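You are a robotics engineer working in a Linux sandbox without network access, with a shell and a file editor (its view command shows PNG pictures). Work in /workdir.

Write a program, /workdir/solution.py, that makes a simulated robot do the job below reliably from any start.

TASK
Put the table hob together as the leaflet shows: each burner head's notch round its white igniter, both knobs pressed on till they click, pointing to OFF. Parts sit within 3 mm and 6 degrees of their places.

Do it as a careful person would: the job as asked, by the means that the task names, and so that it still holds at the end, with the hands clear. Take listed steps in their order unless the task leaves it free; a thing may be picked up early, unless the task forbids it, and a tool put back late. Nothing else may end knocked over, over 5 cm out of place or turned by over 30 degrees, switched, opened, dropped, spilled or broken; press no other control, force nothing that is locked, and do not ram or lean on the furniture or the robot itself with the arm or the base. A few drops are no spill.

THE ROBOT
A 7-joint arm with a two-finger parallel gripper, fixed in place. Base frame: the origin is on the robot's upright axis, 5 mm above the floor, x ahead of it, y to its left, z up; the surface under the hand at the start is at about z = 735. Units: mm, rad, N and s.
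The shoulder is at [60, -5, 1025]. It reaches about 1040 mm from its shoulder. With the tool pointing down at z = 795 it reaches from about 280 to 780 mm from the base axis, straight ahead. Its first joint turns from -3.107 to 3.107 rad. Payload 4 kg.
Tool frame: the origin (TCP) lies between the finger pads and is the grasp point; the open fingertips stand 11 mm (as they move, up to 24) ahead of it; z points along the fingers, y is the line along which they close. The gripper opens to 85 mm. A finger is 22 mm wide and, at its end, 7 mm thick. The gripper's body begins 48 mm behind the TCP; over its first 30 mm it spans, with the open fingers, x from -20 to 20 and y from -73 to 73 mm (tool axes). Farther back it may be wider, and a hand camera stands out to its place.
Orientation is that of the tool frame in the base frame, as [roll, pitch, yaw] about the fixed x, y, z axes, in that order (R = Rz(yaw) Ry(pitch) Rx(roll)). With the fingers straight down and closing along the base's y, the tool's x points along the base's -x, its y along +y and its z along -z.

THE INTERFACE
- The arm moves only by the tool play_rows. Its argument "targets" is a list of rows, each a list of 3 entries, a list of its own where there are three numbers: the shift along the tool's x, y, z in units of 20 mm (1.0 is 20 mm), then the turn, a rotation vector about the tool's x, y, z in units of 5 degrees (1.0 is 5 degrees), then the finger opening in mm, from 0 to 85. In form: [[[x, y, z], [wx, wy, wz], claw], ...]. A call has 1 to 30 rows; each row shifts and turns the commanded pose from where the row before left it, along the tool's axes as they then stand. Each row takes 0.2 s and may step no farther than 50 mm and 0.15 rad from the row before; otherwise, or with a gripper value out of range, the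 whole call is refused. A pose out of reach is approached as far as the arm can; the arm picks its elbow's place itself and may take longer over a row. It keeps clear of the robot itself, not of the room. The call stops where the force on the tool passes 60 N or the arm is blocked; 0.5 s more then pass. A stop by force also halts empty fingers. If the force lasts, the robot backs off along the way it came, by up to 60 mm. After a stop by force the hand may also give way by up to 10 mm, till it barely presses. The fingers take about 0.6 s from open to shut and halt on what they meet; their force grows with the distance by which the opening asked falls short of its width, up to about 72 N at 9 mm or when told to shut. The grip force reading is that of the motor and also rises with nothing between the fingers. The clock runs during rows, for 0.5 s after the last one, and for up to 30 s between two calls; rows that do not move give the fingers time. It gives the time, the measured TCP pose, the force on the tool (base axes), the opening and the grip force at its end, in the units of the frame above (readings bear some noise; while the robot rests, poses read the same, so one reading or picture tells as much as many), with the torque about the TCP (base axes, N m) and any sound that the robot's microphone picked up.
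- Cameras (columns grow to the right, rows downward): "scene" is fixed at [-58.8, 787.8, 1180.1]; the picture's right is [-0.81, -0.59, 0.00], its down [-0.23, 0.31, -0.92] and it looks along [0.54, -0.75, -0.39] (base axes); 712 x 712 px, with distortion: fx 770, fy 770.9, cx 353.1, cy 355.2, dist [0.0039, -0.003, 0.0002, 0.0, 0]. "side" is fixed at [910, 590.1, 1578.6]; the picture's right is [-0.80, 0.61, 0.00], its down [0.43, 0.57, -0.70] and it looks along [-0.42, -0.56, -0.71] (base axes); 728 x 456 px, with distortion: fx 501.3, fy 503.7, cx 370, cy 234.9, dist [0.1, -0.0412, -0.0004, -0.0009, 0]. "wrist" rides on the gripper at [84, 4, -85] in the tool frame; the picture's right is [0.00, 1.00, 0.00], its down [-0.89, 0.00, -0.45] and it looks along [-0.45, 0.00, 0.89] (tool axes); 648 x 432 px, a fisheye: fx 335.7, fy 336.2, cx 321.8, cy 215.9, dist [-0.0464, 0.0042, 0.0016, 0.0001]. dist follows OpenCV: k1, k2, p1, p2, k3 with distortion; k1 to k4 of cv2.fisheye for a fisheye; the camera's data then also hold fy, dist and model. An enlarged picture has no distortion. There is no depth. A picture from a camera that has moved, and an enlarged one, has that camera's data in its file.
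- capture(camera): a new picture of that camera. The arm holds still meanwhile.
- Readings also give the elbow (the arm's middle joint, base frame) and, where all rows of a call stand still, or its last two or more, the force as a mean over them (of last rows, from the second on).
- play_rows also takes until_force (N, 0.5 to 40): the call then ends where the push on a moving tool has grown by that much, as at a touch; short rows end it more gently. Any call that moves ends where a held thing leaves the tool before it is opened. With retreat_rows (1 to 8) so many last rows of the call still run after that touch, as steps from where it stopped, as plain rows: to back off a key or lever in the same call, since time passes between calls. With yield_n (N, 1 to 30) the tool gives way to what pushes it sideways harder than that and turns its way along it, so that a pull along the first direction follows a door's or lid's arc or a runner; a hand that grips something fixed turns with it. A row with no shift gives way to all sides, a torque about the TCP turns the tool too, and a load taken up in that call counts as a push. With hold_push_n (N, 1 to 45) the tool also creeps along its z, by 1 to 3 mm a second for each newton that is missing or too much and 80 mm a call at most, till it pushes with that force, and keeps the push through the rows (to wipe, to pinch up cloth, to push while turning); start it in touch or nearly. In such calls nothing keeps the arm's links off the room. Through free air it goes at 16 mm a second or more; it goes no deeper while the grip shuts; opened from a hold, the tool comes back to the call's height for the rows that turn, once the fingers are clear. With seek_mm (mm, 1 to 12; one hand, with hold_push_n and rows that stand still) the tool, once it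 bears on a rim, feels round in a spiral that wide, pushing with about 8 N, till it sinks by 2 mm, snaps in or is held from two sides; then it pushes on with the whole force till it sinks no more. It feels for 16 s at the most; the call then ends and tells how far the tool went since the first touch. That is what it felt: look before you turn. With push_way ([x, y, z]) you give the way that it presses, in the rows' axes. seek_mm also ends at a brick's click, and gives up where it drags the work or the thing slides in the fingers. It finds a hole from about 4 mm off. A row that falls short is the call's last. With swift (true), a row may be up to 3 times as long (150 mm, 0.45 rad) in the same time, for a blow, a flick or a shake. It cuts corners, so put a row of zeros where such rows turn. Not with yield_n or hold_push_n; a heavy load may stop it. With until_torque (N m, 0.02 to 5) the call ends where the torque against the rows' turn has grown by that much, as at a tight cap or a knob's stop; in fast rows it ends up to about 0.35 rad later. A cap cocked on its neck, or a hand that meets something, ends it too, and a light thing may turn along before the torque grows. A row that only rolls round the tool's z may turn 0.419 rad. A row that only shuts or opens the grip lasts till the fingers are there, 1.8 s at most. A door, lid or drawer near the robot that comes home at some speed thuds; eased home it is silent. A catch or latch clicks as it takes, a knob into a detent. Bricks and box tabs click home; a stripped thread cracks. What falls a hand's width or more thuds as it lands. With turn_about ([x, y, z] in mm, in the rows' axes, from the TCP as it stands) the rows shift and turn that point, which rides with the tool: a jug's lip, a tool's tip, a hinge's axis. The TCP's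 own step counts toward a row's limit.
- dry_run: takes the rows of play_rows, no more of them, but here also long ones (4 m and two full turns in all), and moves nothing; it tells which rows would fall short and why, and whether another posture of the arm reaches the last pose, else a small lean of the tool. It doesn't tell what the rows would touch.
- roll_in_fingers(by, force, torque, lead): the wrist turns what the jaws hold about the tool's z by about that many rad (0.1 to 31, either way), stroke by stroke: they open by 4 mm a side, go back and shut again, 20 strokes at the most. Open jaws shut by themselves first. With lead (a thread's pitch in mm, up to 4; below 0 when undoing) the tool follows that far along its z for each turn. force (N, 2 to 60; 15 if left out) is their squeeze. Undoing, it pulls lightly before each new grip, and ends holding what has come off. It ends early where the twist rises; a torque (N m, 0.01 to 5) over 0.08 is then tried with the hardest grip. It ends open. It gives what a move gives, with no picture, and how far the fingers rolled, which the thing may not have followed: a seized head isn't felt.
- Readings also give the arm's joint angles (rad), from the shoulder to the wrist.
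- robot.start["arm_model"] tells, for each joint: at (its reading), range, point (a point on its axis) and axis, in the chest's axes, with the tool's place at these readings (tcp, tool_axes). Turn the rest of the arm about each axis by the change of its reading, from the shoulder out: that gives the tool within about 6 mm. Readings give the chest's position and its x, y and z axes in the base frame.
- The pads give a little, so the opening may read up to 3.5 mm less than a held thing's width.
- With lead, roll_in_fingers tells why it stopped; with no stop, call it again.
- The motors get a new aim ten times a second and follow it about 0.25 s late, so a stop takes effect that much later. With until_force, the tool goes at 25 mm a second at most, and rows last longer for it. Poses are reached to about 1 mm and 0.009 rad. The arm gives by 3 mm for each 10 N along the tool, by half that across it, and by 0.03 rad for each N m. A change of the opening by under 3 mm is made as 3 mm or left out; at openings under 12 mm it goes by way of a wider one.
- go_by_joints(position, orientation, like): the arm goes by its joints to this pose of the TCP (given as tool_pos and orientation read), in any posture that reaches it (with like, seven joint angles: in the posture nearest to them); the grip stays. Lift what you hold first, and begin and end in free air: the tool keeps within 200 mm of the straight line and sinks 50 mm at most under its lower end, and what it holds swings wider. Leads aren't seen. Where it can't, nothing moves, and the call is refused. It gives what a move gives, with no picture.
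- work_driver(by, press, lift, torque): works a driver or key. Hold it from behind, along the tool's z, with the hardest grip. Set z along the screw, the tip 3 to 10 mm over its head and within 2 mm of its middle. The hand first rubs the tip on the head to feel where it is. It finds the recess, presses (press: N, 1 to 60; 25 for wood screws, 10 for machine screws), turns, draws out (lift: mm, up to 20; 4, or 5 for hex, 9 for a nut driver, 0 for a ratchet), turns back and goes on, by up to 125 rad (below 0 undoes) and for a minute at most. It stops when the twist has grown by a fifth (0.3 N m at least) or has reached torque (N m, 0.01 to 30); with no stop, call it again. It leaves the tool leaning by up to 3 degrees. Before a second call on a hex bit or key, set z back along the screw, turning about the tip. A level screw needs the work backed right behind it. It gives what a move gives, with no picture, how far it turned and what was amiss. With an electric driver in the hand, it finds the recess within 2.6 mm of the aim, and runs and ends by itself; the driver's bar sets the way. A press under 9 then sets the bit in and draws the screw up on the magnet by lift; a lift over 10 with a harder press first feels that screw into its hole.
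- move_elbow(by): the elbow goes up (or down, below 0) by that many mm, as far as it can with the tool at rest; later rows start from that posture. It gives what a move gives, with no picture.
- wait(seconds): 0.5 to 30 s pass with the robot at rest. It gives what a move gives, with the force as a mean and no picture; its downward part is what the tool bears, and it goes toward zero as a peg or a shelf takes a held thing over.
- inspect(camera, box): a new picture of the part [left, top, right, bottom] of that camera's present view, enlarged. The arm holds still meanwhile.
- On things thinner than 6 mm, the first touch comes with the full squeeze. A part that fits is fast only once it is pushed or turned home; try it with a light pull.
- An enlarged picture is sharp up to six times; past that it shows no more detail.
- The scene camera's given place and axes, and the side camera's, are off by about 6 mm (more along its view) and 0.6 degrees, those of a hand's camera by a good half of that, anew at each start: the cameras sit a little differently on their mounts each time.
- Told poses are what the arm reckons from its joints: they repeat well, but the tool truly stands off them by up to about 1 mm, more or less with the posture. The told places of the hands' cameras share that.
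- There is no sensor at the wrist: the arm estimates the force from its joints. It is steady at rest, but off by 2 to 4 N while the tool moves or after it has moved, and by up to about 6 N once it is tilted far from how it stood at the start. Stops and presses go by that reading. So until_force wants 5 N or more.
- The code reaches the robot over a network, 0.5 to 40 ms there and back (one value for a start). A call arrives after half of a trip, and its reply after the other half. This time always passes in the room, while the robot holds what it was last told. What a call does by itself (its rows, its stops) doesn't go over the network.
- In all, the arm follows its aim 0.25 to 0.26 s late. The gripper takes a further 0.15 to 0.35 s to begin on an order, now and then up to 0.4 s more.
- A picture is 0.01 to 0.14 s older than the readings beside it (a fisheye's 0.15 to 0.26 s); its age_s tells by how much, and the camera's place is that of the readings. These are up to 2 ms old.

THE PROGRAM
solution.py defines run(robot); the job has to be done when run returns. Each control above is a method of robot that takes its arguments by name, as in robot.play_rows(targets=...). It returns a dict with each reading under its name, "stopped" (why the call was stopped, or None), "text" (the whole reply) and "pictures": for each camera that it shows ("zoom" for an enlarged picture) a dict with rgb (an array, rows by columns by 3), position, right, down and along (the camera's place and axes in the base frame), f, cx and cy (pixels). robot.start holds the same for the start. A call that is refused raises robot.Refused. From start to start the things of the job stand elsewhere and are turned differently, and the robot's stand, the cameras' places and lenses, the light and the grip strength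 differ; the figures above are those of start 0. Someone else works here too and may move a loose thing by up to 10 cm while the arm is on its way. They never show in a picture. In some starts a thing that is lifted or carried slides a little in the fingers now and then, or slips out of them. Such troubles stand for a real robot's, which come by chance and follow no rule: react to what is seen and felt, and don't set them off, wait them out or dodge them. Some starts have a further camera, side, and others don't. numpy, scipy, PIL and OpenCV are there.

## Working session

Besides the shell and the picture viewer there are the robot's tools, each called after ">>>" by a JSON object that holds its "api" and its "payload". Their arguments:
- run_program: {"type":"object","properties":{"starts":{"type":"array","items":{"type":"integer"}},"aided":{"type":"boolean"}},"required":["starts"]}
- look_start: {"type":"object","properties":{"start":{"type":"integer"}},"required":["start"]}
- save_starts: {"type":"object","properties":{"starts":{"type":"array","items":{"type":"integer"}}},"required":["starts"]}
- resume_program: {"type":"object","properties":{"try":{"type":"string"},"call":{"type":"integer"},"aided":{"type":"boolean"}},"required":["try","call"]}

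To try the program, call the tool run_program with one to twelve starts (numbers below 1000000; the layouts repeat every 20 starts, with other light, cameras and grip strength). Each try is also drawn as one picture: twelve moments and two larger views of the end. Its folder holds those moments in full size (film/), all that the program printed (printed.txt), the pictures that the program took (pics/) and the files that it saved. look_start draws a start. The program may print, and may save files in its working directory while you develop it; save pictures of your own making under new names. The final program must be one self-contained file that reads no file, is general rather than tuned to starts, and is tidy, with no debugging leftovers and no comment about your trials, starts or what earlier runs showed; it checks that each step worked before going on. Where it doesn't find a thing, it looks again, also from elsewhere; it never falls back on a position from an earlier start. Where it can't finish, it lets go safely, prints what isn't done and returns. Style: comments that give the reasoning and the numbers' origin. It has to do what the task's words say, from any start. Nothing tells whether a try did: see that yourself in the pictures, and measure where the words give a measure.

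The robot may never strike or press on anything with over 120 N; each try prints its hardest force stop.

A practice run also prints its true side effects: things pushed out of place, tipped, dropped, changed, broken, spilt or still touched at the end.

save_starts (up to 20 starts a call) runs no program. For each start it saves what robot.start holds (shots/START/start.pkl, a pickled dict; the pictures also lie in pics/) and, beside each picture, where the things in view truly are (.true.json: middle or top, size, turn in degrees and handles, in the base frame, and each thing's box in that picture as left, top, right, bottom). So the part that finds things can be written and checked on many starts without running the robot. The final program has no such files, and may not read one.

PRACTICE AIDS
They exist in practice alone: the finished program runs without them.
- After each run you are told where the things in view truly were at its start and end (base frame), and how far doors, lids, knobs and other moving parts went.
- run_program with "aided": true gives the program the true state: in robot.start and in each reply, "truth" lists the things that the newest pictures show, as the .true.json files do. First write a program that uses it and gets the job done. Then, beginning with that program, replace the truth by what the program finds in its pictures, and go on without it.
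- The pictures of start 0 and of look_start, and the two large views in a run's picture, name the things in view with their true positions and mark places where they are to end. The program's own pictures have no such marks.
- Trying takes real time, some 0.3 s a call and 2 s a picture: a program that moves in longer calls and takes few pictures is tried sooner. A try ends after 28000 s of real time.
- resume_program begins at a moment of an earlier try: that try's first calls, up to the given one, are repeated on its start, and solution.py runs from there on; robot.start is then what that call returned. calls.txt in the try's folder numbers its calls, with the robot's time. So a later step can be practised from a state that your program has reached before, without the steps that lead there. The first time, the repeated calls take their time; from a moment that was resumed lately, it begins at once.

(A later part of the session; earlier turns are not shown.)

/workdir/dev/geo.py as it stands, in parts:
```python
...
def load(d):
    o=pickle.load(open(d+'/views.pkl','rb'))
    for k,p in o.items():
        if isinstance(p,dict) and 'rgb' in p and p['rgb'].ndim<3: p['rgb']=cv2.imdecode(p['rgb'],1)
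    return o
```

```bash
cd /workdir/runs/009_start0; ls | head -8; cut -c1-260 log.txt | grep -v "see\[locate\]" | head -150
```

```text
calls.txt
film
film.png
log.txt
ov000.jpg
ov001.jpg
ov002.jpg
ov003.jpg
    #2 wait {'seconds': 0.9} z=1091.2 F=[-0.2, -1.3, -0.5] w=85.2 g=0.1  {'mean force': [-0.18, -1.3, -0.51]}
  see[locate_hob] ov0 v0 a=0.57 table hob [471.8 -14.6 803.7] y-75 t0.0 | err [20.8  9.4 30.7] y-74.0 t0
    #4 play_rows {} z=1090.6 F=[0.2, -2.6, 0.6] w=85.2 g=0.1  {"joints allow a turn about the tool's z of": [2.967, -3.142]}
    #5 wait {'seconds': 0.9} z=1090.8 F=[0.1, -2.5, 0.5] w=85.2 g=0.2  {'mean force': [0.08, -2.52, 0.54]}
    #9 play_rows {} z=889.0 F=[1.0, 0.0, 0.7] w=85.2 g=0.0  {"joints allow a turn about the tool's z of": [4.363, -4.538]}
    #10 wait {'seconds': 0.9} z=889.1 F=[0.7, -0.6, 0.1] w=85.2 g=0.0  {'mean force': [0.74, -0.56, 0.19]}
    #14 play_rows {} z=955.1 F=[0.6, -1.9, 0.0] w=85.2 g=0.1  {"joints allow a turn about the tool's z of": [5.934, -2.094]}
    #15 wait {'seconds': 0.9} z=954.8 F=[0.5, -1.9, 0.2] w=85.2 g=0.0  {'mean force': [0.47, -2.03, 0.1]}
    #19 play_rows {} z=922.2 F=[0.5, -0.7, -0.9] w=85.2 g=0.1  {"joints allow a turn about the tool's z of": [4.189, -4.189]}
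    #20 wait {'seconds': 0.9} z=922.3 F=[1.9, -1.2, -1.9] w=85.2 g=0.1  {'mean force': [1.76, -1.18, -1.8]}
    #24 play_rows {} z=955.2 F=[0.5, -2.0, -0.9] w=85.2 g=0.1  {"joints allow a turn about the tool's z of": [2.793, -5.934]}
    #25 wait {'seconds': 0.9} z=955.1 F=[0.4, -1.8, -1.2] w=85.2 g=0.1  {'mean force': [0.37, -1.84, -1.2]}
  see[locate_hob] ov1 v3 a=0.71 table hob [468.4 -20.3 799.2] y-75 t0.1 | err [17.4  3.7 26.2] y-74.0 t0
  see[locate_hob] ov2 v6 a=0.70 table hob [468.4 -20.3 799.2] y-75 t0.1 | err [17.4  3.7 26.2] y-74.0 t0
  see[locate_hob] ov3 v9 a=0.73 table hob [468.4 -20.3 799.2] y-75 t0.1 | err [17.4  3.7 26.2] y-74.0 t0
  see[locate_hob] ov4 v12 a=0.65 table hob [468.4 -20.3 799.2] y-75 t0.1 | err [17.4  3.7 26.2] y-74.0 t0
  see[locate_hob] ov5 v15 a=0.74 table hob [468.4 -20.3 799.2] y-75 t0.1 | err [17.4  3.7 26.2] y-74.0 t0
    #29 play_rows {} z=968.4 F=[0.9, -1.2, 0.8] w=85.2 g=0.1  {"joints allow a turn about the tool's z of": [3.142, -5.236]}
    #30 wait {'seconds': 0.9} z=968.5 F=[0.4, -1.0, 0.8] w=85.2 g=0.2  {'mean force': [0.97, -1.27, 0.59]}
    #32 play_rows {} z=987.0 F=[1.5, -2.0, 1.7] w=85.2 g=0.0  {"joints allow a turn about the tool's z of": [2.967, -4.887]}
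    #33 wait {'seconds': 0.9} z=987.6 F=[0.9, -1.6, 1.2] w=85.2 g=0.1  {'mean force': [0.9, -1.69, 1.15]}
    #35 play_rows {} z=988.7 F=[0.9, -0.5, -0.3] w=85.2 g=0.1  {"joints allow a turn about the tool's z of": [3.142, -4.887]}
    #36 play_rows {} z=988.6 F=[-0.5, -2.1, -0.6] w=85.2 g=0.1  {"joints allow a turn about the tool's z of": [5.236, -2.618]}
    #37 wait {'seconds': 0.9} z=988.3 F=[-0.2, -1.5, -0.8] w=85.2 g=0.0  {'mean force': [-0.16, -1.57, -0.77]}
    #39 play_rows {} z=987.7 F=[-0.1, -1.7, -1.4] w=85.2 g=0.1  {"joints allow a turn about the tool's z of": [5.061, -3.491]}
    #40 play_rows {} z=989.2 F=[-0.5, -1.8, -0.5] w=85.2 g=0.1  {"joints allow a turn about the tool's z of": [5.061, -3.491]}
    #41 wait {'seconds': 0.9} z=989.2 F=[-0.5, -1.9, -0.6] w=85.2 g=0.1  {'mean force': [-0.44, -1.84, -0.55]}
  add pan support [537.4 406.  768.2] y48 t0.3 | err [ 1.4  2.  -1.8] y-132.0 t0
  add pan support [ 564.6 -434.4  769.5] y34 t0.3 | err [ 1.6 -1.4 -0.5] y125.0 t0
  add drip dish [341.6 350.7 749.8] y0 t0.4 | err [ 0.6  1.7 -1.2] y176.0 t0
  add drip dish [ 387.9 -438.   747.4] y-0 t2.0 | err [-0.1 -3.  -3.6] y163.0 t0
  add large burner cap [460.2 237.9 747.3] y-0 t7.3 | err [-0.8  0.9 -1.7] y108.0 t0
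  add small burner cap [ 474.4 -299.7  747.1] y0 t2.3 | err [ 1.4  0.3 -1.9] y91.0 t0
  add hob knob [319.7 186.3 755. ] y150 t0.4 | err [-1.3  2.3 -0. ] y147.0 t0
  add hob knob [ 368.9 -292.   754.5] y52 t0.8 | err [ 1.9  0.  -0.5] y54.0 t0
  add large burner head [529.4 225.2 752.6] y-141 t1.3 | err [ 0.4  1.2 -3.4] y-141.0 t0
  add small burner head [ 734.8 -308.4  747.7] y-117 t0.7 | err [ 1.8 -1.4  0.7] y-117.0 t0
== left drip dish call 42 t=72
    #43 play_rows {} z=918.8 F=[1.4, -0.2, -0.5] w=85.2 g=0.1  {"joints allow a turn about the tool's z of": [3.84, -3.665]}
    #44 wait {'seconds': 0.9} z=918.6 F=[1.0, -0.8, -0.5] w=85.2 g=0.1  {'mean force': [1.01, -0.74, -0.55]}
  add drip dish [340.7 349.7 748.9] y0 t0.3 | err [-0.3  0.7 -2.1] y176.0 t0
  plan w3 pitch 0 roll 0.0 0.3 strain 0.0 0.0 crowd 0.0 4.7
    #47 play_rows {} z=918.6 F=[0.9, -0.8, -0.5] w=17.2 g=0.1  {'mean force': [0.95, -0.78, -0.52], "joints allow a turn about the tool's z of": [3.84, -3.665]}
    #48 play_rows {} z=919.0 F=[1.0, -2.3, -1.1] w=17.2 g=0.2  {"joints allow a turn about the tool's z of": [4.189, -3.491]}
    #49 play_rows {} z=909.8 F=[1.8, -0.1, -0.4] w=17.2 g=0.2  {"joints allow a turn about the tool's z of": [2.618, -4.014]}
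    #50 play_rows {} z=909.9 F=[0.1, -0.1, -0.8] w=17.2 g=0.1  {'out of reach, approached as far as the arm can': 'row 2 (row 2: joint 1 at its end (1 is at the shoulder); short by 17.0 mm and 0.0 rad)', "joints allow a turn about the tool's z of": [2.269, -3.
    off [-6.6 14.8 -0.1  0.1  0.2  0.3] [ 3.1 -1.   1.6  1.8  1.   1.4 -0.9]
    #51 play_rows {} z=900.6 F=[-0.3, -0.8, -0.9] w=17.2 g=0.1  {'out of reach, approached as far as the arm can': 'row 1 (row 1: joint 1 at its end (1 is at the shoulder); short by 11.0 mm and 0.017 rad)', "joints allow a turn about the tool's z of": [2.269, 
    off [  -5.6   14.6 -106.1   -0.     0.5    0.8] [ 3.1 -1.   1.6  1.8  1.   1.4 -0.9]
    #52 wait {'seconds': 0.9} z=900.9 F=[-0.3, -0.8, -0.9] w=17.2 g=0.1  {'mean force': [-0.32, -0.79, -0.86]}
  see[pick] ov7 v21 a=0.87 drip dish [340.6 349.8 748.9] y-0 t0.2 | err [-0.4  0.8 -2.1] y176.0 t0
  see[pick] ov8 v22 a=0.86 drip dish [340.6 349.8 748.9] y-0 t0.2 | err [-0.4  0.8 -2.1] y176.0 t0
    #54 play_rows {} z=891.2 F=[-0.3, 0.0, -0.1] w=17.2 g=0.0  {'out of reach, approached as far as the arm can': 'row 2 (row 2: joint 1 at its end (1 is at the shoulder); short by 10.0 mm and 0.0 rad)', "joints allow a turn about the tool's z of": [2.094, -4.
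    #55 wait {'seconds': 0.9} z=891.3 F=[-0.3, 0.0, -0.1] w=17.2 g=0.0  {'mean force': [-0.33, -0.01, -0.08]}
    #56 play_rows {} z=887.6 F=[0.8, -0.5, -0.9] w=17.2 g=0.1  {'out of reach, approached as far as the arm can': 'row 1 (row 1: joint 1 at its end (1 is at the shoulder); short by 6.0 mm and 0.0 rad)', "joints allow a turn about the tool's z of": [2.094, -4.0
    #57 wait {'seconds': 0.9} z=887.4 F=[0.3, -0.2, -0.9] w=17.2 g=0.0  {'mean force': [0.34, -0.27, -0.92]}
    #58 play_rows {} z=878.0 F=[1.4, -1.5, -0.4] w=17.2 g=0.1  {'out of reach, approached as far as the arm can': 'row 2 (row 2: joint 1 at its end (1 is at the shoulder); short by 10.0 mm and 0.0 rad)', "joints allow a turn about the tool's z of": [2.094, -4.
    #59 wait {'seconds': 0.9} z=878.2 F=[1.4, -1.5, -0.4] w=17.2 g=0.0  {'mean force': [1.38, -1.45, -0.47]}
    #60 play_rows {} z=875.2 F=[1.6, -1.6, -0.2] w=17.2 g=0.0  {'out of reach, approached as far as the arm can': 'row 1 (row 1: joint 1 at its end (1 is at the shoulder); short by 6.0 mm and 0.0 rad)', "joints allow a turn about the tool's z of": [2.094, -4.0
    #61 wait {'seconds': 0.9} z=875.0 F=[1.5, -1.2, -1.0] w=17.2 g=0.0  {'mean force': [1.55, -1.19, -1.04]}
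    off [ -3.3  15.1 -88.4   0.6   0.9   1.2] [ 3.1 -1.   1.7  1.8  1.1  1.4 -0.9]
    #62 play_rows {'until_force': 10} z=866.5 F=[-0.3, -0.9, 0.0] w=17.2 g=0.1  {'out of reach, approached as far as the arm can': 'row 4 (row 4: joint 1 at its end (1 is at the shoulder); short by 4.0 mm and 0.017 rad)', "joints allow a turn about the tool's 
    #63 play_rows {'until_force': 10} z=862.4 F=[1.1, -0.6, 0.2] w=17.2 g=0.0  {'out of reach, approached as far as the arm can': 'row 3 (row 3: joint 1 at its end (1 is at the shoulder); short by 4.0 mm and 0.017 rad)', "joints allow a turn about the tool's z
    #64 wait {'seconds': 0.9} z=861.9 F=[1.1, -0.7, 0.1] w=17.2 g=0.0  {'mean force': [1.07, -0.69, 0.1]}
    #65 play_rows {'until_force': 10} z=833.4 F=[1.9, -2.3, -1.0] w=17.2 g=0.1  {'out of reach, approached as far as the arm can': 'row 13 (row 13: joint 1 at its end (1 is at the shoulder); short by 4.0 mm and 0.0 rad)', "joints allow a turn about the tool's 
    #66 play_rows {'until_force': 10} z=831.3 F=[1.1, -1.0, 0.5] w=17.2 g=0.0  {"joints allow a turn about the tool's z of": [2.094, -4.014]}
    #67 wait {'seconds': 0.9} z=831.3 F=[1.1, -1.1, 0.4] w=17.2 g=0.0  {'mean force': [1.11, -1.06, 0.45]}
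    #68 play_rows {'until_force': 10} z=827.4 F=[-0.2, 0.6, -0.6] w=17.2 g=0.1  {'out of reach, approached as far as the arm can': 'row 2 (row 2: joint 1 at its end (1 is at the shoulder); short by 3.0 mm and 0.0 rad)', "joints allow a turn about the tool's z 
    #69 wait {'seconds': 0.9} z=827.5 F=[-0.3, 0.5, -0.6] w=17.2 g=0.0  {'mean force': [-0.25, 0.56, -0.57]}
    #70 play_rows {'until_force': 10} z=825.1 F=[1.7, -1.0, -0.9] w=17.2 g=0.1  {'out of reach, approached as far as the arm can': 'row 2 (row 2: joint 1 at its end (1 is at the shoulder); short by 4.0 mm and 0.0 rad)', "joints allow a turn about the tool's z 
    #71 wait {'seconds': 0.9} z=825.1 F=[1.7, -1.0, -1.0] w=17.2 g=0.1  {'mean force': [1.76, -1.02, -0.96]}
    off [ -2.7  16.1 -52.9   1.5   1.6   1.3] [ 3.1 -1.2  1.6  1.9  1.3  1.4 -1. ]
    #72 play_rows {} z=825.1 F=[1.7, -0.9, -1.0] w=0.0 g=54.0  {'mean force': [1.78, -1.01, -0.97], "joints allow a turn about the tool's z of": [2.094, -4.014]}
    #73 wait {'seconds': 0.9} z=825.1 F=[1.7, -1.0, -1.1] w=0.0 g=54.1  {'mean force': [1.77, -1.0, -0.99]}
    #74 play_rows {} z=850.6 F=[0.6, -2.1, -1.8] w=0.0 g=53.5  {"joints allow a turn about the tool's z of": [2.094, -4.014]}
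    #75 wait {'seconds': 0.9} z=850.2 F=[0.7, -2.1, -1.8] w=0.0 g=54.6  {'mean force': [0.58, -2.08, -1.78]}
  see[in_hand] ov9 v23 a=0.06 drip dish [353.3 339.7 824.9] y-2 t3.5 | err [12.3 -9.3 73.9] y176.0 t0
!! left drip dish: the part is not in the hand
    #77 play_rows {} z=850.2 F=[0.6, -2.1, -1.8] w=24.8 g=0.1  {'mean force': [0.59, -2.08, -1.78], "joints allow a turn about the tool's z of": [2.094, -4.014]}
    #78 play_rows {} z=910.2 F=[0.9, -1.2, 0.9] w=24.8 g=0.0  {"joints allow a turn about the tool's z of": [2.269, -4.014]}
    #79 wait {'seconds': 0.9} z=909.8 F=[1.0, -1.2, 0.8] w=24.8 g=0.0  {'mean force': [1.0, -1.22, 0.85]}
  seated left drip dish [-0.6 -3.1  0.1 -4.  -1.9  0.1]
== right drip dish call 80 t=123
    #81 play_rows {} z=910.2 F=[1.9, -1.7, 0.0] w=24.8 g=0.0  {"joints allow a turn about the tool's z of": [2.618, -4.014]}
    #82 play_rows {} z=921.5 F=[0.2, -1.4, -0.8] w=24.8 g=0.0  {"joints allow a turn about the tool's z of": [2.967, -4.363]}
    #83 play_rows {} z=918.6 F=[0.6, -1.0, 0.6] w=24.8 g=0.1  {"joints allow a turn about the tool's z of": [1.92, -4.189]}
    #84 wait {'seconds': 0.9} z=919.0 F=[0.3, -1.1, 0.8] w=24.8 g=0.0  {'mean force': [0.26, -1.08, 0.75]}
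  add drip dish [ 388.4 -434.5  748.4] y0 t0.4 | err [ 0.4  0.5 -2.6] y163.0 t0
  plan w3 pitch 0 roll 0.3 -0.2 strain 0.0 0.0 crowd 0.0 4.7
    #87 play_rows {} z=919.0 F=[-0.9, -0.6, 0.4] w=16.8 g=0.0  {'mean force': [-0.71, -0.63, 0.48], "joints allow a turn about the tool's z of": [1.92, -4.189]}
    #88 play_rows {} z=909.6 F=[0.0, -1.2, -0.5] w=16.8 g=0.1  {"joints allow a turn about the tool's z of": [3.316, -3.665]}
    #89 play_rows {} z=795.6 F=[1.2, -2.1, 0.3] w=16.8 g=0.1  {"joints allow a turn about the tool's z of": [2.443, -3.665]}
    #90 wait {'seconds': 0.9} z=795.6 F=[1.3, -2.2, 0.2] w=16.8 g=0.2  {'mean force': [1.26, -2.12, 0.26]}
  see[pick] ov12 v26 a=0.85 drip dish [ 388.1 -434.3  748.6] y0 t2.1 | err [ 0.1  0.7 -2.4] y163.0 t0
  see[pick] ov13 v27 a=0.43 drip dish [ 388.1 -434.3  748.6] y0 t2.1 | err [ 0.1  0.7 -2.4] y163.0 t0
    #92 play_rows {} z=785.9 F=[0.0, -3.2, -0.5] w=16.8 g=0.1  {"joints allow a turn about the tool's z of": [2.443, -3.665]}
    #93 wait {'seconds': 0.9} z=786.2 F=[0.0, -3.2, -0.5] w=16.8 g=0.0  {'mean force': [-0.09, -3.16, -0.55]}
    #94 play_rows {} z=787.1 F=[1.6, -0.9, -0.5] w=16.8 g=0.2  {"joints allow a turn about the tool's z of": [2.443, -3.665]}
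    #95 wait {'seconds': 0.9} z=786.9 F=[1.8, -1.3, -0.6] w=16.8 g=0.1  {'mean force': [1.79, -1.35, -0.63]}
    off [ 0.1 -0.4 -0.3 -0.   0.1 -0.3] 
    #96 play_rows {'until_force': 10} z=772.4 F=[0.8, -2.4, 0.1] w=16.8 g=0.1  {"joints allow a turn about the tool's z of": [2.443, -3.665]}
    #97 wait {'seconds': 0.9} z=772.7 F=[0.8, -2.3, 0.2] w=16.8 g=0.2  {'mean force': [0.82, -2.34, 0.18]}
    off [ 0.   0.1 -0.5 -0.1 -0.   0.2] 
    #98 play_rows {} z=772.7 F=[0.6, -2.0, -0.1] w=5.2 g=68.6  {'mean force': [0.68, -2.09, -0.02], "joints allow a turn about the tool's z of": [2.443, -3.665]}
    #99 wait {'seconds': 0.9} z=772.7 F=[0.7, -1.9, -0.1] w=5.2 g=69.2  {'mean force': [0.67, -1.95, -0.14]}
    #100 play_rows {} z=797.2 F=[1.4, -0.5, -0.7] w=5.2 g=69.0  {"joints allow a turn about the tool's z of": [2.443, -3.665]}
    #101 wait {'seconds': 0.9} z=796.9 F=[1.4, -0.5, -0.8] w=5.2 g=68.8  {'mean force': [1.36, -0.43, -0.72]}
  see[in_hand] ov14 v28 a=0.75 drip dish [ 387.7 -432.4  772.6] y-0 t0.3 | err [-0.3  0.6 -2.4] y163.0 t0
  slid(part frame) [-0.2  1.6 -0.8  1.3  2.  -0.1]
    #103 play_rows {} z=856.1 F=[0.3, -0.4, -1.5] w=5.2 g=69.0  {"joints allow a turn about the tool's z of": [3.316, -3.665]}
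    #104 play_rows {} z=855.8 F=[0.5, -1.4, -1.3] w=5.2 g=68.4  {"joints allow a turn about the tool's z of": [3.316, -3.84]}
    #105 play_rows {} z=856.7 F=[0.6, -1.8, -1.5] w=4.8 g=69.1  {"joints allow a turn about the tool's z of": [2.793, -4.363]}
    #106 play_rows {} z=848.0 F=[0.6, -1.6, -1.8] w=4.8 g=68.5  {"joints allow a turn about the tool's z of": [2.793, -4.363]}
    #107 wait {'seconds': 0.9} z=848.3 F=[0.6, -1.8, -1.8] w=4.8 g=68.1  {'mean force': [0.57, -1.78, -1.81]}
  see[in_hand] ov15 v29 a=0.76 drip dish [491.  -98.2 823.4] y15 t0.5 | err [-1.   0.8 -1.6] y-178.0 t1
  slid(part frame) [ 0.3  0.  -0.7  0.4 -0.1  0. ]
    #109 play_rows {} z=843.8 F=[0.9, -1.1, -1.4] w=4.8 g=68.6  {"joints allow a turn about the tool's z of": [2.793, -4.363]}
    #110 wait {'seconds': 0.9} z=844.2 F=[0.9, -1.1, -1.3] w=4.8 g=68.4  {'mean force': [0.95, -1.11, -1.35]}
    #111 play_rows {} z=844.0 F=[0.8, -1.3, -1.2] w=4.8 g=68.5  {"joints allow a turn about the tool's z of": [2.793, -4.363]}
    #112 wait {'seconds': 0.9} z=844.0 F=[0.8, -1.3, -1.1] w=4.8 g=68.4  {'mean force': [0.82, -1.28, -1.18]}
    #113 play_rows {} z=844.0 F=[0.8, -1.3, -1.2] w=4.8 g=68.8  {"joints allow a turn about the tool's z of": [2.793, -4.363]}
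    #114 wait {'seconds': 0.9} z=844.0 F=[0.8, -1.3, -1.2] w=4.8 g=67.9  {'mean force': [0.84, -1.29, -1.19]}
    #115 play_rows {} z=843.7 F=[-0.2, -1.1, -0.8] w=4.8 g=68.1  {"joints allow a turn about the tool's z of": [2.793, -4.363]}
    #116 wait {'seconds': 0.9} z=843.8 F=[-0.1, -1.2, -0.7] w=4.8 g=68.4  {'mean force': [-0.13, -1.14, -0.73]}
    off [ 0.1  0.1  0.1 -0.  -0.6 -0.2] 
    #117 play_rows {'until_force': 10} z=818.9 F=[1.2, -1.1, -0.2] w=4.8 g=68.3  {"joints allow a turn about the tool's z of": [2.793, -4.363]}
    #118 wait {'seconds': 0.9} z=819.1 F=[1.3, -1.2, -0.1] w=4.8 g=68.5  {'mean force': [1.21, -1.16, -0.12]}
    #119 play_rows {} z=819.1 F=[1.2, -1.2, 0.5] w=16.8 g=0.0  {'mean force': [1.21, -1.17, 0.33], "joints allow a turn about the tool's z of": [2.793, -4.363]}
    #120 play_rows {} z=868.9 F=[0.5, -1.2, -0.8] w=16.8 g=0.0  {"joints allow a turn about the tool's z of": [2.793, -4.363]}
    #121 wait {'seconds': 0.9} z=868.5 F=[0.4, -1.2, -0.8] w=16.8 g=0.1  {'mean force': [0.45, -1.25, -0.81]}
  seated right drip dish [-0.9 -0.7 -1.1 -0.4  0.3  0. ]
== large burner head call 122 t=177
    #123 play_rows {} z=910.5 F=[0.3, -2.1, 0.7] w=16.8 g=0.1  {"joints allow a turn about the tool's z of": [2.793, -4.363]}
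    #124 play_rows {} z=922.2 F=[2.2, -1.5, 1.3] w=16.8 g=0.0  {"joints allow a turn about the tool's z of": [2.618, -4.363]}
    #125 play_rows {} z=924.0 F=[1.0, -0.9, -0.4] w=16.8 g=0.2  {"joints allow a turn about the tool's z of": [2.618, -4.189]}
    #126 wait {'seconds': 0.9} z=924.5 F=[1.1, -0.5, -0.1] w=16.8 g=0.1  {'mean force': [1.07, -0.56, -0.1]}
  add large burner head [528.5 224.7 753.4] y-141 t0.4 | err [-0.5  0.7 -2.6] y-141.0 t0
  plan w52 pitch 6 roll -1.2 0.5 strain 0.1 0.3 crowd 3.1 0.7
    #129 play_rows {} z=924.3 F=[0.4, -0.7, 0.2] w=66.4 g=0.1  {'mean force': [0.41, -0.61, 0.2], "joints allow a turn about the tool's z of": [2.618, -4.189]}
    #130 play_rows {} z=924.2 F=[-0.4, -1.3, -0.7] w=66.4 g=0.1  {"joints allow a turn about the tool's z of": [2.618, -4.363]}
    #131 play_rows {} z=910.1 F=[0.3, -0.9, -1.0] w=66.4 g=0.1  {"joints allow a turn about the tool's z of": [1.396, -5.236]}
    #132 play_rows {} z=908.8 F=[1.1, -1.9, -0.7] w=66.4 g=0.0  {"joints allow a turn about the tool's z of": [1.396, -5.061]}
    #133 play_rows {} z=800.9 F=[1.2, -2.8, -0.6] w=66.4 g=0.2  {"joints allow a turn about the tool's z of": [1.047, -5.061]}
    #134 wait {'seconds': 0.9} z=801.5 F=[1.4, -2.8, -0.7] w=66.4 g=0.0  {'mean force': [1.34, -2.82, -0.69]}
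  see[pick] ov17 v32 a=0.83 large burner head [528.6 224.8 753.7] y-141 t0.2 | err [-0.4  0.8 -2.3] y-141.0 t0
  see[pick] ov18 v33 a=0.82 large burner head [528.6 224.8 753.7] y-141 t0.2 | err [-0.4  0.8 -2.3] y-141.0 t0
    #136 play_rows {} z=793.5 F=[0.4, -1.0, -0.3] w=66.4 g=0.0  {"joints allow a turn about the tool's z of": [1.047, -5.061]}
    #137 wait {'seconds': 0.9} z=793.7 F=[0.5, -1.0, -0.3] w=66.4 g=0.1  {'mean force': [0.47, -1.04, -0.28]}
    #138 play_rows {} z=792.4 F=[0.9, -1.0, -0.2] w=66.4 g=0.0  {"joints allow a turn about the tool's z of": [1.047, -5.061]}
    #139 wait {'seconds': 0.9} z=792.8 F=[0.6, -0.4, 0.2] w=66.4 g=0.1  {'mean force': [0.63, -0.43, 0.22]}
```

View /workdir/runs/009_start0/film.png

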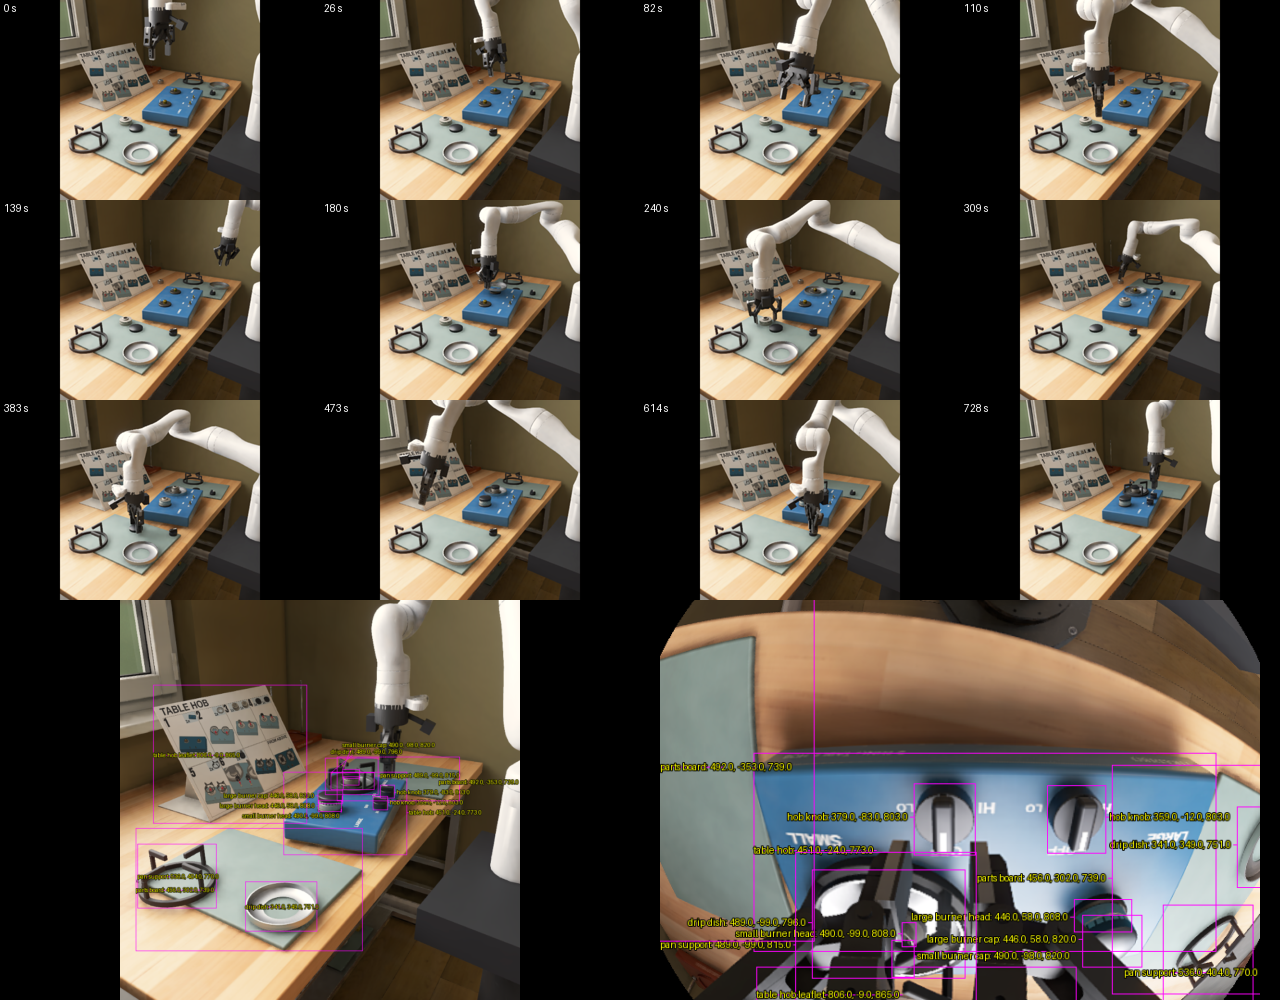

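```bash
cd /workdir/runs/009_start0; sed -n '/== large burner head/,$p' log.txt | sed -e "s/\"joints allow[^]]*\]//; s/'mean force': [^]]*\],*//" | grep -E "==|plan|see\[(pick|in_hand)|slid|seated|hold_push|TEXT|sound|!!|off .*\] \[|end" | cut -c1-330 | awk '!/see\[pick/ || (++k%2==0)'; cat > /workdir/dev/ov.py <<'E'
import sys,cv2,glob,numpy as np
d=glob.glob('/workdir/runs/'+sys.argv[1])[-1]
ims=[cv2.imread(f'{d}/ov{int(n):03d}.jpg') for n in sys.argv[2:]]; n=min(4,len(ims)) if len(ims)!=6 else 3
ims+=[ims[0]*0]*(-len(ims)%n)
cv2.imwrite('/workdir/pics/o.jpg',np.vstack([np.hstack(ims[i:i+n]) for i in range(0,len(ims),n)]))
E
```

```text
== large burner head call 122 t=177
  plan w52 pitch 6 roll -1.2 0.5 strain 0.1 0.3 crowd 3.1 0.7
  see[pick] ov18 v33 a=0.82 large burner head [528.6 224.8 753.7] y-141 t0.2 | err [-0.4  0.8 -2.3] y-141.0 t0
  see[in_hand] ov19 v34 a=0.84 large burner head [528.9 224.3 778.7] y-141 t0.2 | err [-0.1  0.3 -1.3] y-141.0 t0
  slid(part frame) [-0.2  0.4 -0.1  0.2 -0.1  0.3]
  see[in_hand] ov20 v35 a=0.82 large burner head [446.9  58.7 829.1] y-75 t0.7 | err [-0.1  0.7 -0.9] y-75.0 t1
  slid(part frame) [-0.2  0.2 -0.4  0.3 -0.   0.1]
  seated large burner head [-1.1 -1.3 -0.9  0.   0.2 -0. ]
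== small burner head call 174 t=247
  plan w41 pitch 17 roll -2.2 -1.2 strain 0.3 0.1 crowd 3.5 2.7
  see[pick] ov23 v39 a=0.82 small burner head [ 733.  -307.   745.5] y-117 t0.2 | err [ 0.  -0.  -1.5] y-117.0 t0
  see[in_hand] ov24 v40 a=0.77 small burner head [ 732.4 -308.1  770.7] y-117 t0.4 | err [-0.6 -0.1 -2.3] y-117.0 t0
  slid(part frame) [ 0.7 -0.3 -0.6 -0.1  0.1 -0. ]
  see[in_hand] ov25 v41 a=0.78 small burner head [489.8 -99.4 830.1] y-75 t0.3 | err [-0.2  0.6 -0.9] y-75.0 t1
  slid(part frame) [-0.2  0.   0.4 -0.   0.   0. ]
  seated small burner head [-1.2  0.7 -1.  -0.2  0.3  0.2]
== large burner cap call 222 t=310
  plan w54 pitch 0 roll 0.5 0.4 strain 0.0 0.0 crowd 0.0 0.2
  see[pick] ov28 v45 a=0.87 large burner cap [460.8 237.3 746.4] y-0 t0.4 | err [-0.2  0.3 -2.6] y108.0 t0
  see[in_hand] ov29 v46 a=0.87 large burner cap [459.9 237.4 770.6] y0 t0.2 | err [-1.1  0.4 -3.4] y108.0 t0
  slid(part frame) [-0.3  0.2 -0.4 -0.   0.1 -0. ]
  see[in_hand] ov30 v47 a=0.91 large burner cap [445.3  59.9 831.5] y-30 t0.3 | err [-0.7  0.9 -2.5] y78.0 t0
  slid(part frame) [-0.1  0.1  0.  -0.1  0.1 -0. ]
  seated large burner cap [-0.8 -1.9 -0.6 -0.1  0.2 -0. ]
== small burner cap call 272 t=359
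  plan w43 pitch 0 roll 0.1 -0.0 strain 0.0 0.0 crowd 0.0 0.2
  see[pick] ov33 v51 a=0.83 small burner cap [ 473.  -299.8  746.2] y-0 t0.2 | err [ 0.   0.2 -2.8] y91.0 t0
  see[in_hand] ov34 v52 a=0.89 small burner cap [ 473.5 -298.8  770.7] y-0 t0.3 | err [ 0.5  0.2 -2.3] y91.0 t0
  slid(part frame) [ 0.   0.2 -0.5 -0.2 -0.1 -0. ]
  see[in_hand] ov35 v53 a=0.83 small burner cap [490.1 -98.2 831.9] y15 t0.2 | err [ 0.1  0.8 -3.1] y106.0 t0
  slid(part frame) [-0.2 -0.1  0.1  0.   0.1  0. ]
  seated small burner cap [-1.8  0.8 -0.8  0.  -0.1 -0. ]
== left pan support call 312 t=403
    #315 play_rows {} z=920.4 F=[0.7, -2.3, 0.7] w=56.8 g=0.1  {'out of reach, approached as far as the arm can': 'row 4 (row 4: joint 1 at its end (1 is at the shoulder); short by 14.0 mm and 0.0 rad)', }
    off [-10.4   6.7  -5.    0.3   0.7   0.2] [ 3.1 -1.1  1.6  1.7  1.3  1.3 -1. ]
    #316 play_rows {} z=920.8 F=[0.9, -2.9, 0.1] w=56.8 g=0.1  {'out of reach, approached as far as the arm can': 'row 1 (row 1: joint 1 at its end (1 is at the shoulder); short by 13.0 mm and 0.017 rad)', }
    off [-9.7  6.9 -5.1  0.3  0.7  0.2] [ 3.1 -1.1  1.6  1.7  1.3  1.3 -0.9]
  plan w7 pitch 6 roll -0.8 1.2 strain 0.0 0.1 crowd 1.1 1.5
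    #323 play_rows {} z=909.5 F=[-0.3, -0.1, -1.0] w=20.8 g=0.0  {'out of reach, approached as far as the arm can': 'row 2 (row 2: joint 1 at its end (1 is at the shoulder); short by 38.0 mm and 0.0 rad)', }
    off [-54.5 103.1  -4.8  -0.2  -0.3   0.1] [ 3.1 -1.   1.6  1.7  1.1  1.5 -1.5]
    #324 play_rows {} z=909.6 F=[0.4, 0.3, -1.4] w=20.8 g=0.1  {'out of reach, approached as far as the arm can': 'row 1 (row 1: joint 1 at its end (1 is at the shoulder); short by 19.0 mm and 0.0 rad)', }
    off [-45.6 103.9 -80.1  -0.2  -0.3   0.1] [ 3.1 -1.   1.6  1.7  1.1  1.5 -1.5]
  see[pick] ov38 v57 a=0.60 pan support [536.7 404.6 767.4] y48 t0.4 | err [ 0.7  0.6 -2.6] y-132.0 t0
    #327 play_rows {} z=909.3 F=[0.2, -1.3, -0.9] w=20.8 g=0.0  {'out of reach, approached as far as the arm can': 'row 1 (row 1: joint 1 at its end (1 is at the shoulder); short by 9.0 mm and 0.0 rad)', }
    #329 play_rows {} z=908.2 F=[0.4, -2.6, -0.9] w=20.8 g=0.1  {'out of reach, approached as far as the arm can': 'row 1 (row 1: joint 1 at its end (1 is at the shoulder); short by 9.0 mm and 0.0 rad)', }
    #331 play_rows {} z=908.1 F=[0.3, -2.5, -1.3] w=20.8 g=0.1  {'out of reach, approached as far as the arm can': 'row 1 (row 1: joint 1 at its end (1 is at the shoulder); short by 8.0 mm and 0.0 rad)', }
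    #333 play_rows {} z=907.1 F=[1.2, -1.4, 0.5] w=20.8 g=0.1  {'out of reach, approached as far as the arm can': 'row 1 (row 1: joint 1 at its end (1 is at the shoulder); short by 8.0 mm and 0.0 rad)', }
    off [-42.6 102.2 -86.    0.3   0.4   0.5] [ 3.1 -1.   1.7  1.7  1.1  1.4 -1.5]
    #335 play_rows {'until_force': 10} z=905.8 F=[0.6, -1.4, -0.1] w=20.8 g=0.1  {'out of reach, approached as far as the arm can': 'row 2 (row 2: joint 1 at its end (1 is at the shoulder); short by 4.0 mm and 0.0 rad)', }
    #336 play_rows {'until_force': 10} z=901.9 F=[0.3, -1.4, -0.2] w=20.8 g=0.1  {'out of reach, approached as far as the arm can': 'row 3 (row 3: joint 1 at its end (1 is at the shoulder); short by 5.0 mm and 0.0 rad)', }
    #338 play_rows {'until_force': 10} z=899.6 F=[0.7, -0.6, -0.5] w=20.8 g=0.1  {'out of reach, approached as far as the arm can': 'row 2 (row 2: joint 1 at its end (1 is at the shoulder); short by 3.0 mm and 0.0 rad)', }
    #339 play_rows {'until_force': 10} z=898.1 F=[0.5, -1.2, 1.0] w=20.8 g=0.1  {'out of reach, approached as far as the arm can': 'row 2 (row 2: joint 1 at its end (1 is at the shoulder); short by 4.0 mm and 0.017 rad)', }
    #341 play_rows {'until_force': 10} z=896.6 F=[0.2, -2.7, 0.3] w=20.8 g=0.2  {'out of reach, approached as far as the arm can': 'row 3 (row 3: joint 1 at its end (1 is at the shoulder); short by 4.0 mm and 0.017 rad)', }
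    #342 play_rows {'until_force': 10} z=894.3 F=[0.6, -0.2, -0.3] w=20.8 g=0.1  {'out of reach, approached as far as the arm can': 'row 3 (row 3: joint 1 at its end (1 is at the shoulder); short by 4.0 mm and 0.017 rad)', }
    #344 play_rows {'until_force': 10} z=893.1 F=[-0.8, -0.5, -0.4] w=20.8 g=0.0  {'out of reach, approached as far as the arm can': 'row 2 (row 2: joint 1 at its end (1 is at the shoulder); short by 4.0 mm and 0.0 rad)', }
    #345 play_rows {'until_force': 10} z=889.6 F=[1.2, -0.8, 0.6] w=20.8 g=0.0  {'out of reach, approached as far as the arm can': 'row 4 (row 4: joint 1 at its end (1 is at the shoulder); short by 4.0 mm and 0.0 rad)', }
    off [-21.8  91.4 -86.4   2.2   0.9   3.3] [ 3.1 -1.1  1.7  1.6  1.2  1.4 -1.5]
!! left pan support: the grip is 0.0 mm wide, not 6.9
  seated left pan support [-1.5 -2.3 -1.3 -0.8 -0.2  1.3]
== right pan support call 352 t=436
  plan w7 pitch 6 roll 0.6 1.5 strain 0.0 0.1 crowd 0.4 0.2
  see[pick] ov41 v61 a=0.65 pan support [ 563.3 -432.2  767.7] y34 t0.1 | err [ 0.3  0.8 -2.3] y125.0 t0
  see[in_hand] ov42 v62 a=0.75 pan support [ 563.1 -431.8  793.2] y34 t0.2 | err [ 0.1  0.2 -1.8] y124.0 t0
  slid(part frame) [ 0.   0.3  0.   0.1 -0.1 -0.4]
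  see[in_hand] ov43 v63 a=0.72 pan support [489.1 -98.3 836.3] y105 t0.2 | err [ 0.1  0.7 -1.7] y-164.0 t0
  slid(part frame) [-0.1 -0.2 -0.2  0.  -0.1 -0.1]
  seated right pan support [-1.1 -1.  -1.8 -0.2  0.4  0. ]
== left knob call 399 t=492
  plan w11 pitch 0 roll 0.4 -2.8 strain 1.2 2.8 crowd 0.0 0.0
  see[pick] ov46 v67 a=0.83 hob knob [320.7 185.  754.9] y145 t1.3 | err [-0.3  1.  -0.1] y147.0 t0
  see[in_hand] ov47 v68 a=0.87 hob knob [319.9 185.2 779.8] y145 t2.2 | err [-1.1  0.2 -1.2] y145.0 t1
  slid(part frame) [ 0.5  0.5 -0.3  1.4  0.  -0.2]
  see[in_hand] ov48 v69 a=0.81 hob knob [360.1 -11.6 822.2] y-74 t0.5 | err [ 0.1 -0.6 -0.8] y-74.0 t2
  slid(part frame) [-0.3 -0.1 -1.  -0.4 -0.  -0. ]
      TEXT [", "stopped in row 6: the force on the tool changed by as much as was asked; the commanded pose now lies on the row's line, as far along as the tool got"]
    #438 play_rows {'hold_push_n': 42} z=829.0 F=[-4.7, -2.7, 39.8] w=11.2 g=60.9  { , 'heard': 'snap'}
      TEXT ['mean force: [-4.06, -2.17, 34.48]', ", 'heard: snap']
    off [ 0.1 -0.3 14.1  0.1 -0.1 -0.1] [ 2.7 -0.3  2.7  2.2  0.2  0.6 -3. ]
  seated left knob [ 0.4 -1.  -0.4  0.5  0.  -0.1]
== right knob call 443 t=557
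  plan w11 pitch 0 roll 0.1 -2.6 strain 0.0 1.5 crowd 0.0 0.0
  see[pick] ov51 v73 a=0.84 hob knob [ 367.2 -291.7  753.9] y53 t0.5 | err [ 0.2  0.3 -1.1] y54.0 t0
  see[in_hand] ov52 v74 a=0.91 hob knob [ 367.1 -292.   778.9] y53 t1.1 | err [ 0.1  0.  -1.1] y53.0 t0
  slid(part frame) [ 0.   0.9  0.1  0.6  0.1 -0.1]
  see[in_hand] ov53 v75 a=0.86 hob knob [379.5 -83.6 822.7] y-75 t0.2 | err [ 0.5 -0.6 -1.3] y-75.0 t1
  slid(part frame) [ 0.2  0.  -0.2  0.2  0.  -0. ]
    #484 play_rows {'hold_push_n': 42} z=828.7 F=[-5.3, 1.7, 40.5] w=11.2 g=59.2  { , 'heard': 'snap'}
      TEXT ['mean force: [-4.97, 1.62, 38.12]', ", 'heard: snap']
    off [ 0.6 -0.5 16.3 -0.2  0.5 -0. ] [ 2.5 -0.4  2.7  2.2  0.2  0.7 -2.8]
  seated right knob [ 0.2 -0.4 -0.6  0.6  0.1 -0.5]
end 633.6866846084595
```

```bash
cd /workdir/dev; head -4 ../runs/009_start0/calls.txt | cut -c1-400; python3 - <<'E'
from geo import *
import re
for d in sorted(glob.glob('../runs/00[567]_*')):
    o=pickle.load(open(d+'/views.pkl','rb'))
    Q=np.array([[np.fromstring(x,sep=' ') for x in re.findall(r'\[([^]]*)\]',l)] for l in o['log']])
    print(d[-2:],Q[0,0,:3],Q[0,1,:3],'max|q3|',np.abs(Q[:,1,2]).max(),'q3:',Q[:10,1,2].round(1))
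E
python3 ov.py 009* 13 15 30 43 46 48 20 25
```

```text
1 8.1 s go_by_joints
2 9.5 s wait
3 9.5 s capture
4 10.9 s play_rows
24 [0.61 0.24 0.  ] [0.65 0.24 0.05] max|q3| 0.34 q3: [ 0.   0.  -0.3  0.   0.3 -0.  -0.3 -0.2  0.3  0.2]
12 [ 0.75 -0.01  0.  ] [ 0.84 -0.01  0.1 ] max|q3| 0.46 q3: [ 0.1  0.  -0.2  0.1  0.4  0.1 -0.3 -0.3  0.5  0.4]
20 [-0.08 -0.09  0.  ] [-0.08 -0.09  0.  ] max|q3| 0.64 q3: [ 0.   0.  -0.2  0.1  0.5  0.2 -0.3 -0.2  0.6  0.5]
21 [0.51 0.19 0.  ] [0.53 0.19 0.03] max|q3| 0.4 q3: [ 0.   0.  -0.3  0.   0.4  0.  -0.4 -0.3  0.2  0.2]
22 [0.72 0.12 0.  ] [ 0.64  0.12 -0.09] max|q3| 0.38 q3: [-0.1 -0.  -0.3  0.   0.4  0.1 -0.3 -0.2  0.4  0.4]
23 [0.29 0.06 0.  ] [ 0.19  0.06 -0.11] max|q3| 0.83 q3: [-0.1 -0.  -0.3  0.1  0.4 -0.1 -0.7 -0.8 -0.1 -0.2]
25 [0.49 0.07 0.  ] [0.6  0.07 0.13] max|q3| 0.54 q3: [ 0.1  0.1 -0.2  0.2  0.5 -0.1 -0.5 -0.5  0.1  0.1]
26 [-0.03  0.09  0.  ] [-0.09  0.09 -0.07] max|q3| 0.55 q3: [-0.1  0.  -0.3  0.1  0.4  0.2 -0.2 -0.2  0.6  0.5]
27 [0.68 0.16 0.  ] [ 0.66  0.16 -0.02] max|q3| 0.41 q3: [-0.  -0.  -0.3  0.   0.4  0.  -0.4 -0.3  0.3  0.2]
28 [0.2  0.08 0.  ] [ 0.13  0.08 -0.07] max|q3| 0.51 q3: [-0.1 -0.  -0.3  0.   0.4  0.  -0.4 -0.3  0.3  0.2]
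29 [0.19 0.16 0.  ] [ 0.15  0.17 -0.04] max|q3| 0.74 q3: [-0.  -0.  -0.3  0.   0.4 -0.  -0.4 -0.4  0.2  0.1]
30 [0.44 0.23 0.  ] [ 0.44  0.22 -0.01] max|q3| 0.33 q3: [-0.  -0.  -0.3  0.   0.3 -0.  -0.3 -0.2  0.3  0.2]
31 [ 0.19 -0.08  0.  ] [ 0.11 -0.08 -0.06] max|q3| 0.61 q3: [-0.1 -0.1 -0.2  0.1  0.4  0.1 -0.4 -0.3  0.6  0.5]
13 [ 0.34 -0.07  0.  ] [ 0.41 -0.07  0.07] max|q3| 0.51 q3: [ 0.1  0.  -0.2  0.1  0.4  0.1 -0.4 -0.2  0.5  0.4]
18 [0.24 0.03 0.  ] [0.29 0.02 0.07] max|q3| 0.74 q3: [ 0.1 -0.  -0.3  0.1  0.4  0.2 -0.2 -0.1  0.7  0.7]
34 [0.42 0.07 0.  ] [0.48 0.07 0.07] max|q3| 0.39 q3: [ 0.1 -0.  -0.3  0.1  0.4  0.1 -0.4 -0.3  0.3  0.2]
35 [0.58 0.11 0.  ] [0.63 0.11 0.06] max|q3| 0.41 q3: [ 0.1 -0.  -0.3  0.   0.4  0.  -0.4 -0.2  0.4  0.3]
36 [-0.17 -0.07  0.  ] [-0.26 -0.07 -0.08] max|q3| 0.82 q3: [-0.1 -0.  -0.2  0.1  0.5  0.3 -0.1 -0.   0.8  0.7]
37 [0.83 0.   0.  ] [ 0.55  0.01 -0.28] max|q3| 0.55 q3: [-0.3 -0.2 -0.6  0.1  0.4  0.1 -0.3 -0.2  0.5  0.5]
39 [-0.6  -0.01  0.  ] [-0.77 -0.   -0.17] max|q3| 0.57 q3: [-0.2 -0.1 -0.4 -0.   0.3 -0.  -0.4 -0.5  0.3  0.2]
```

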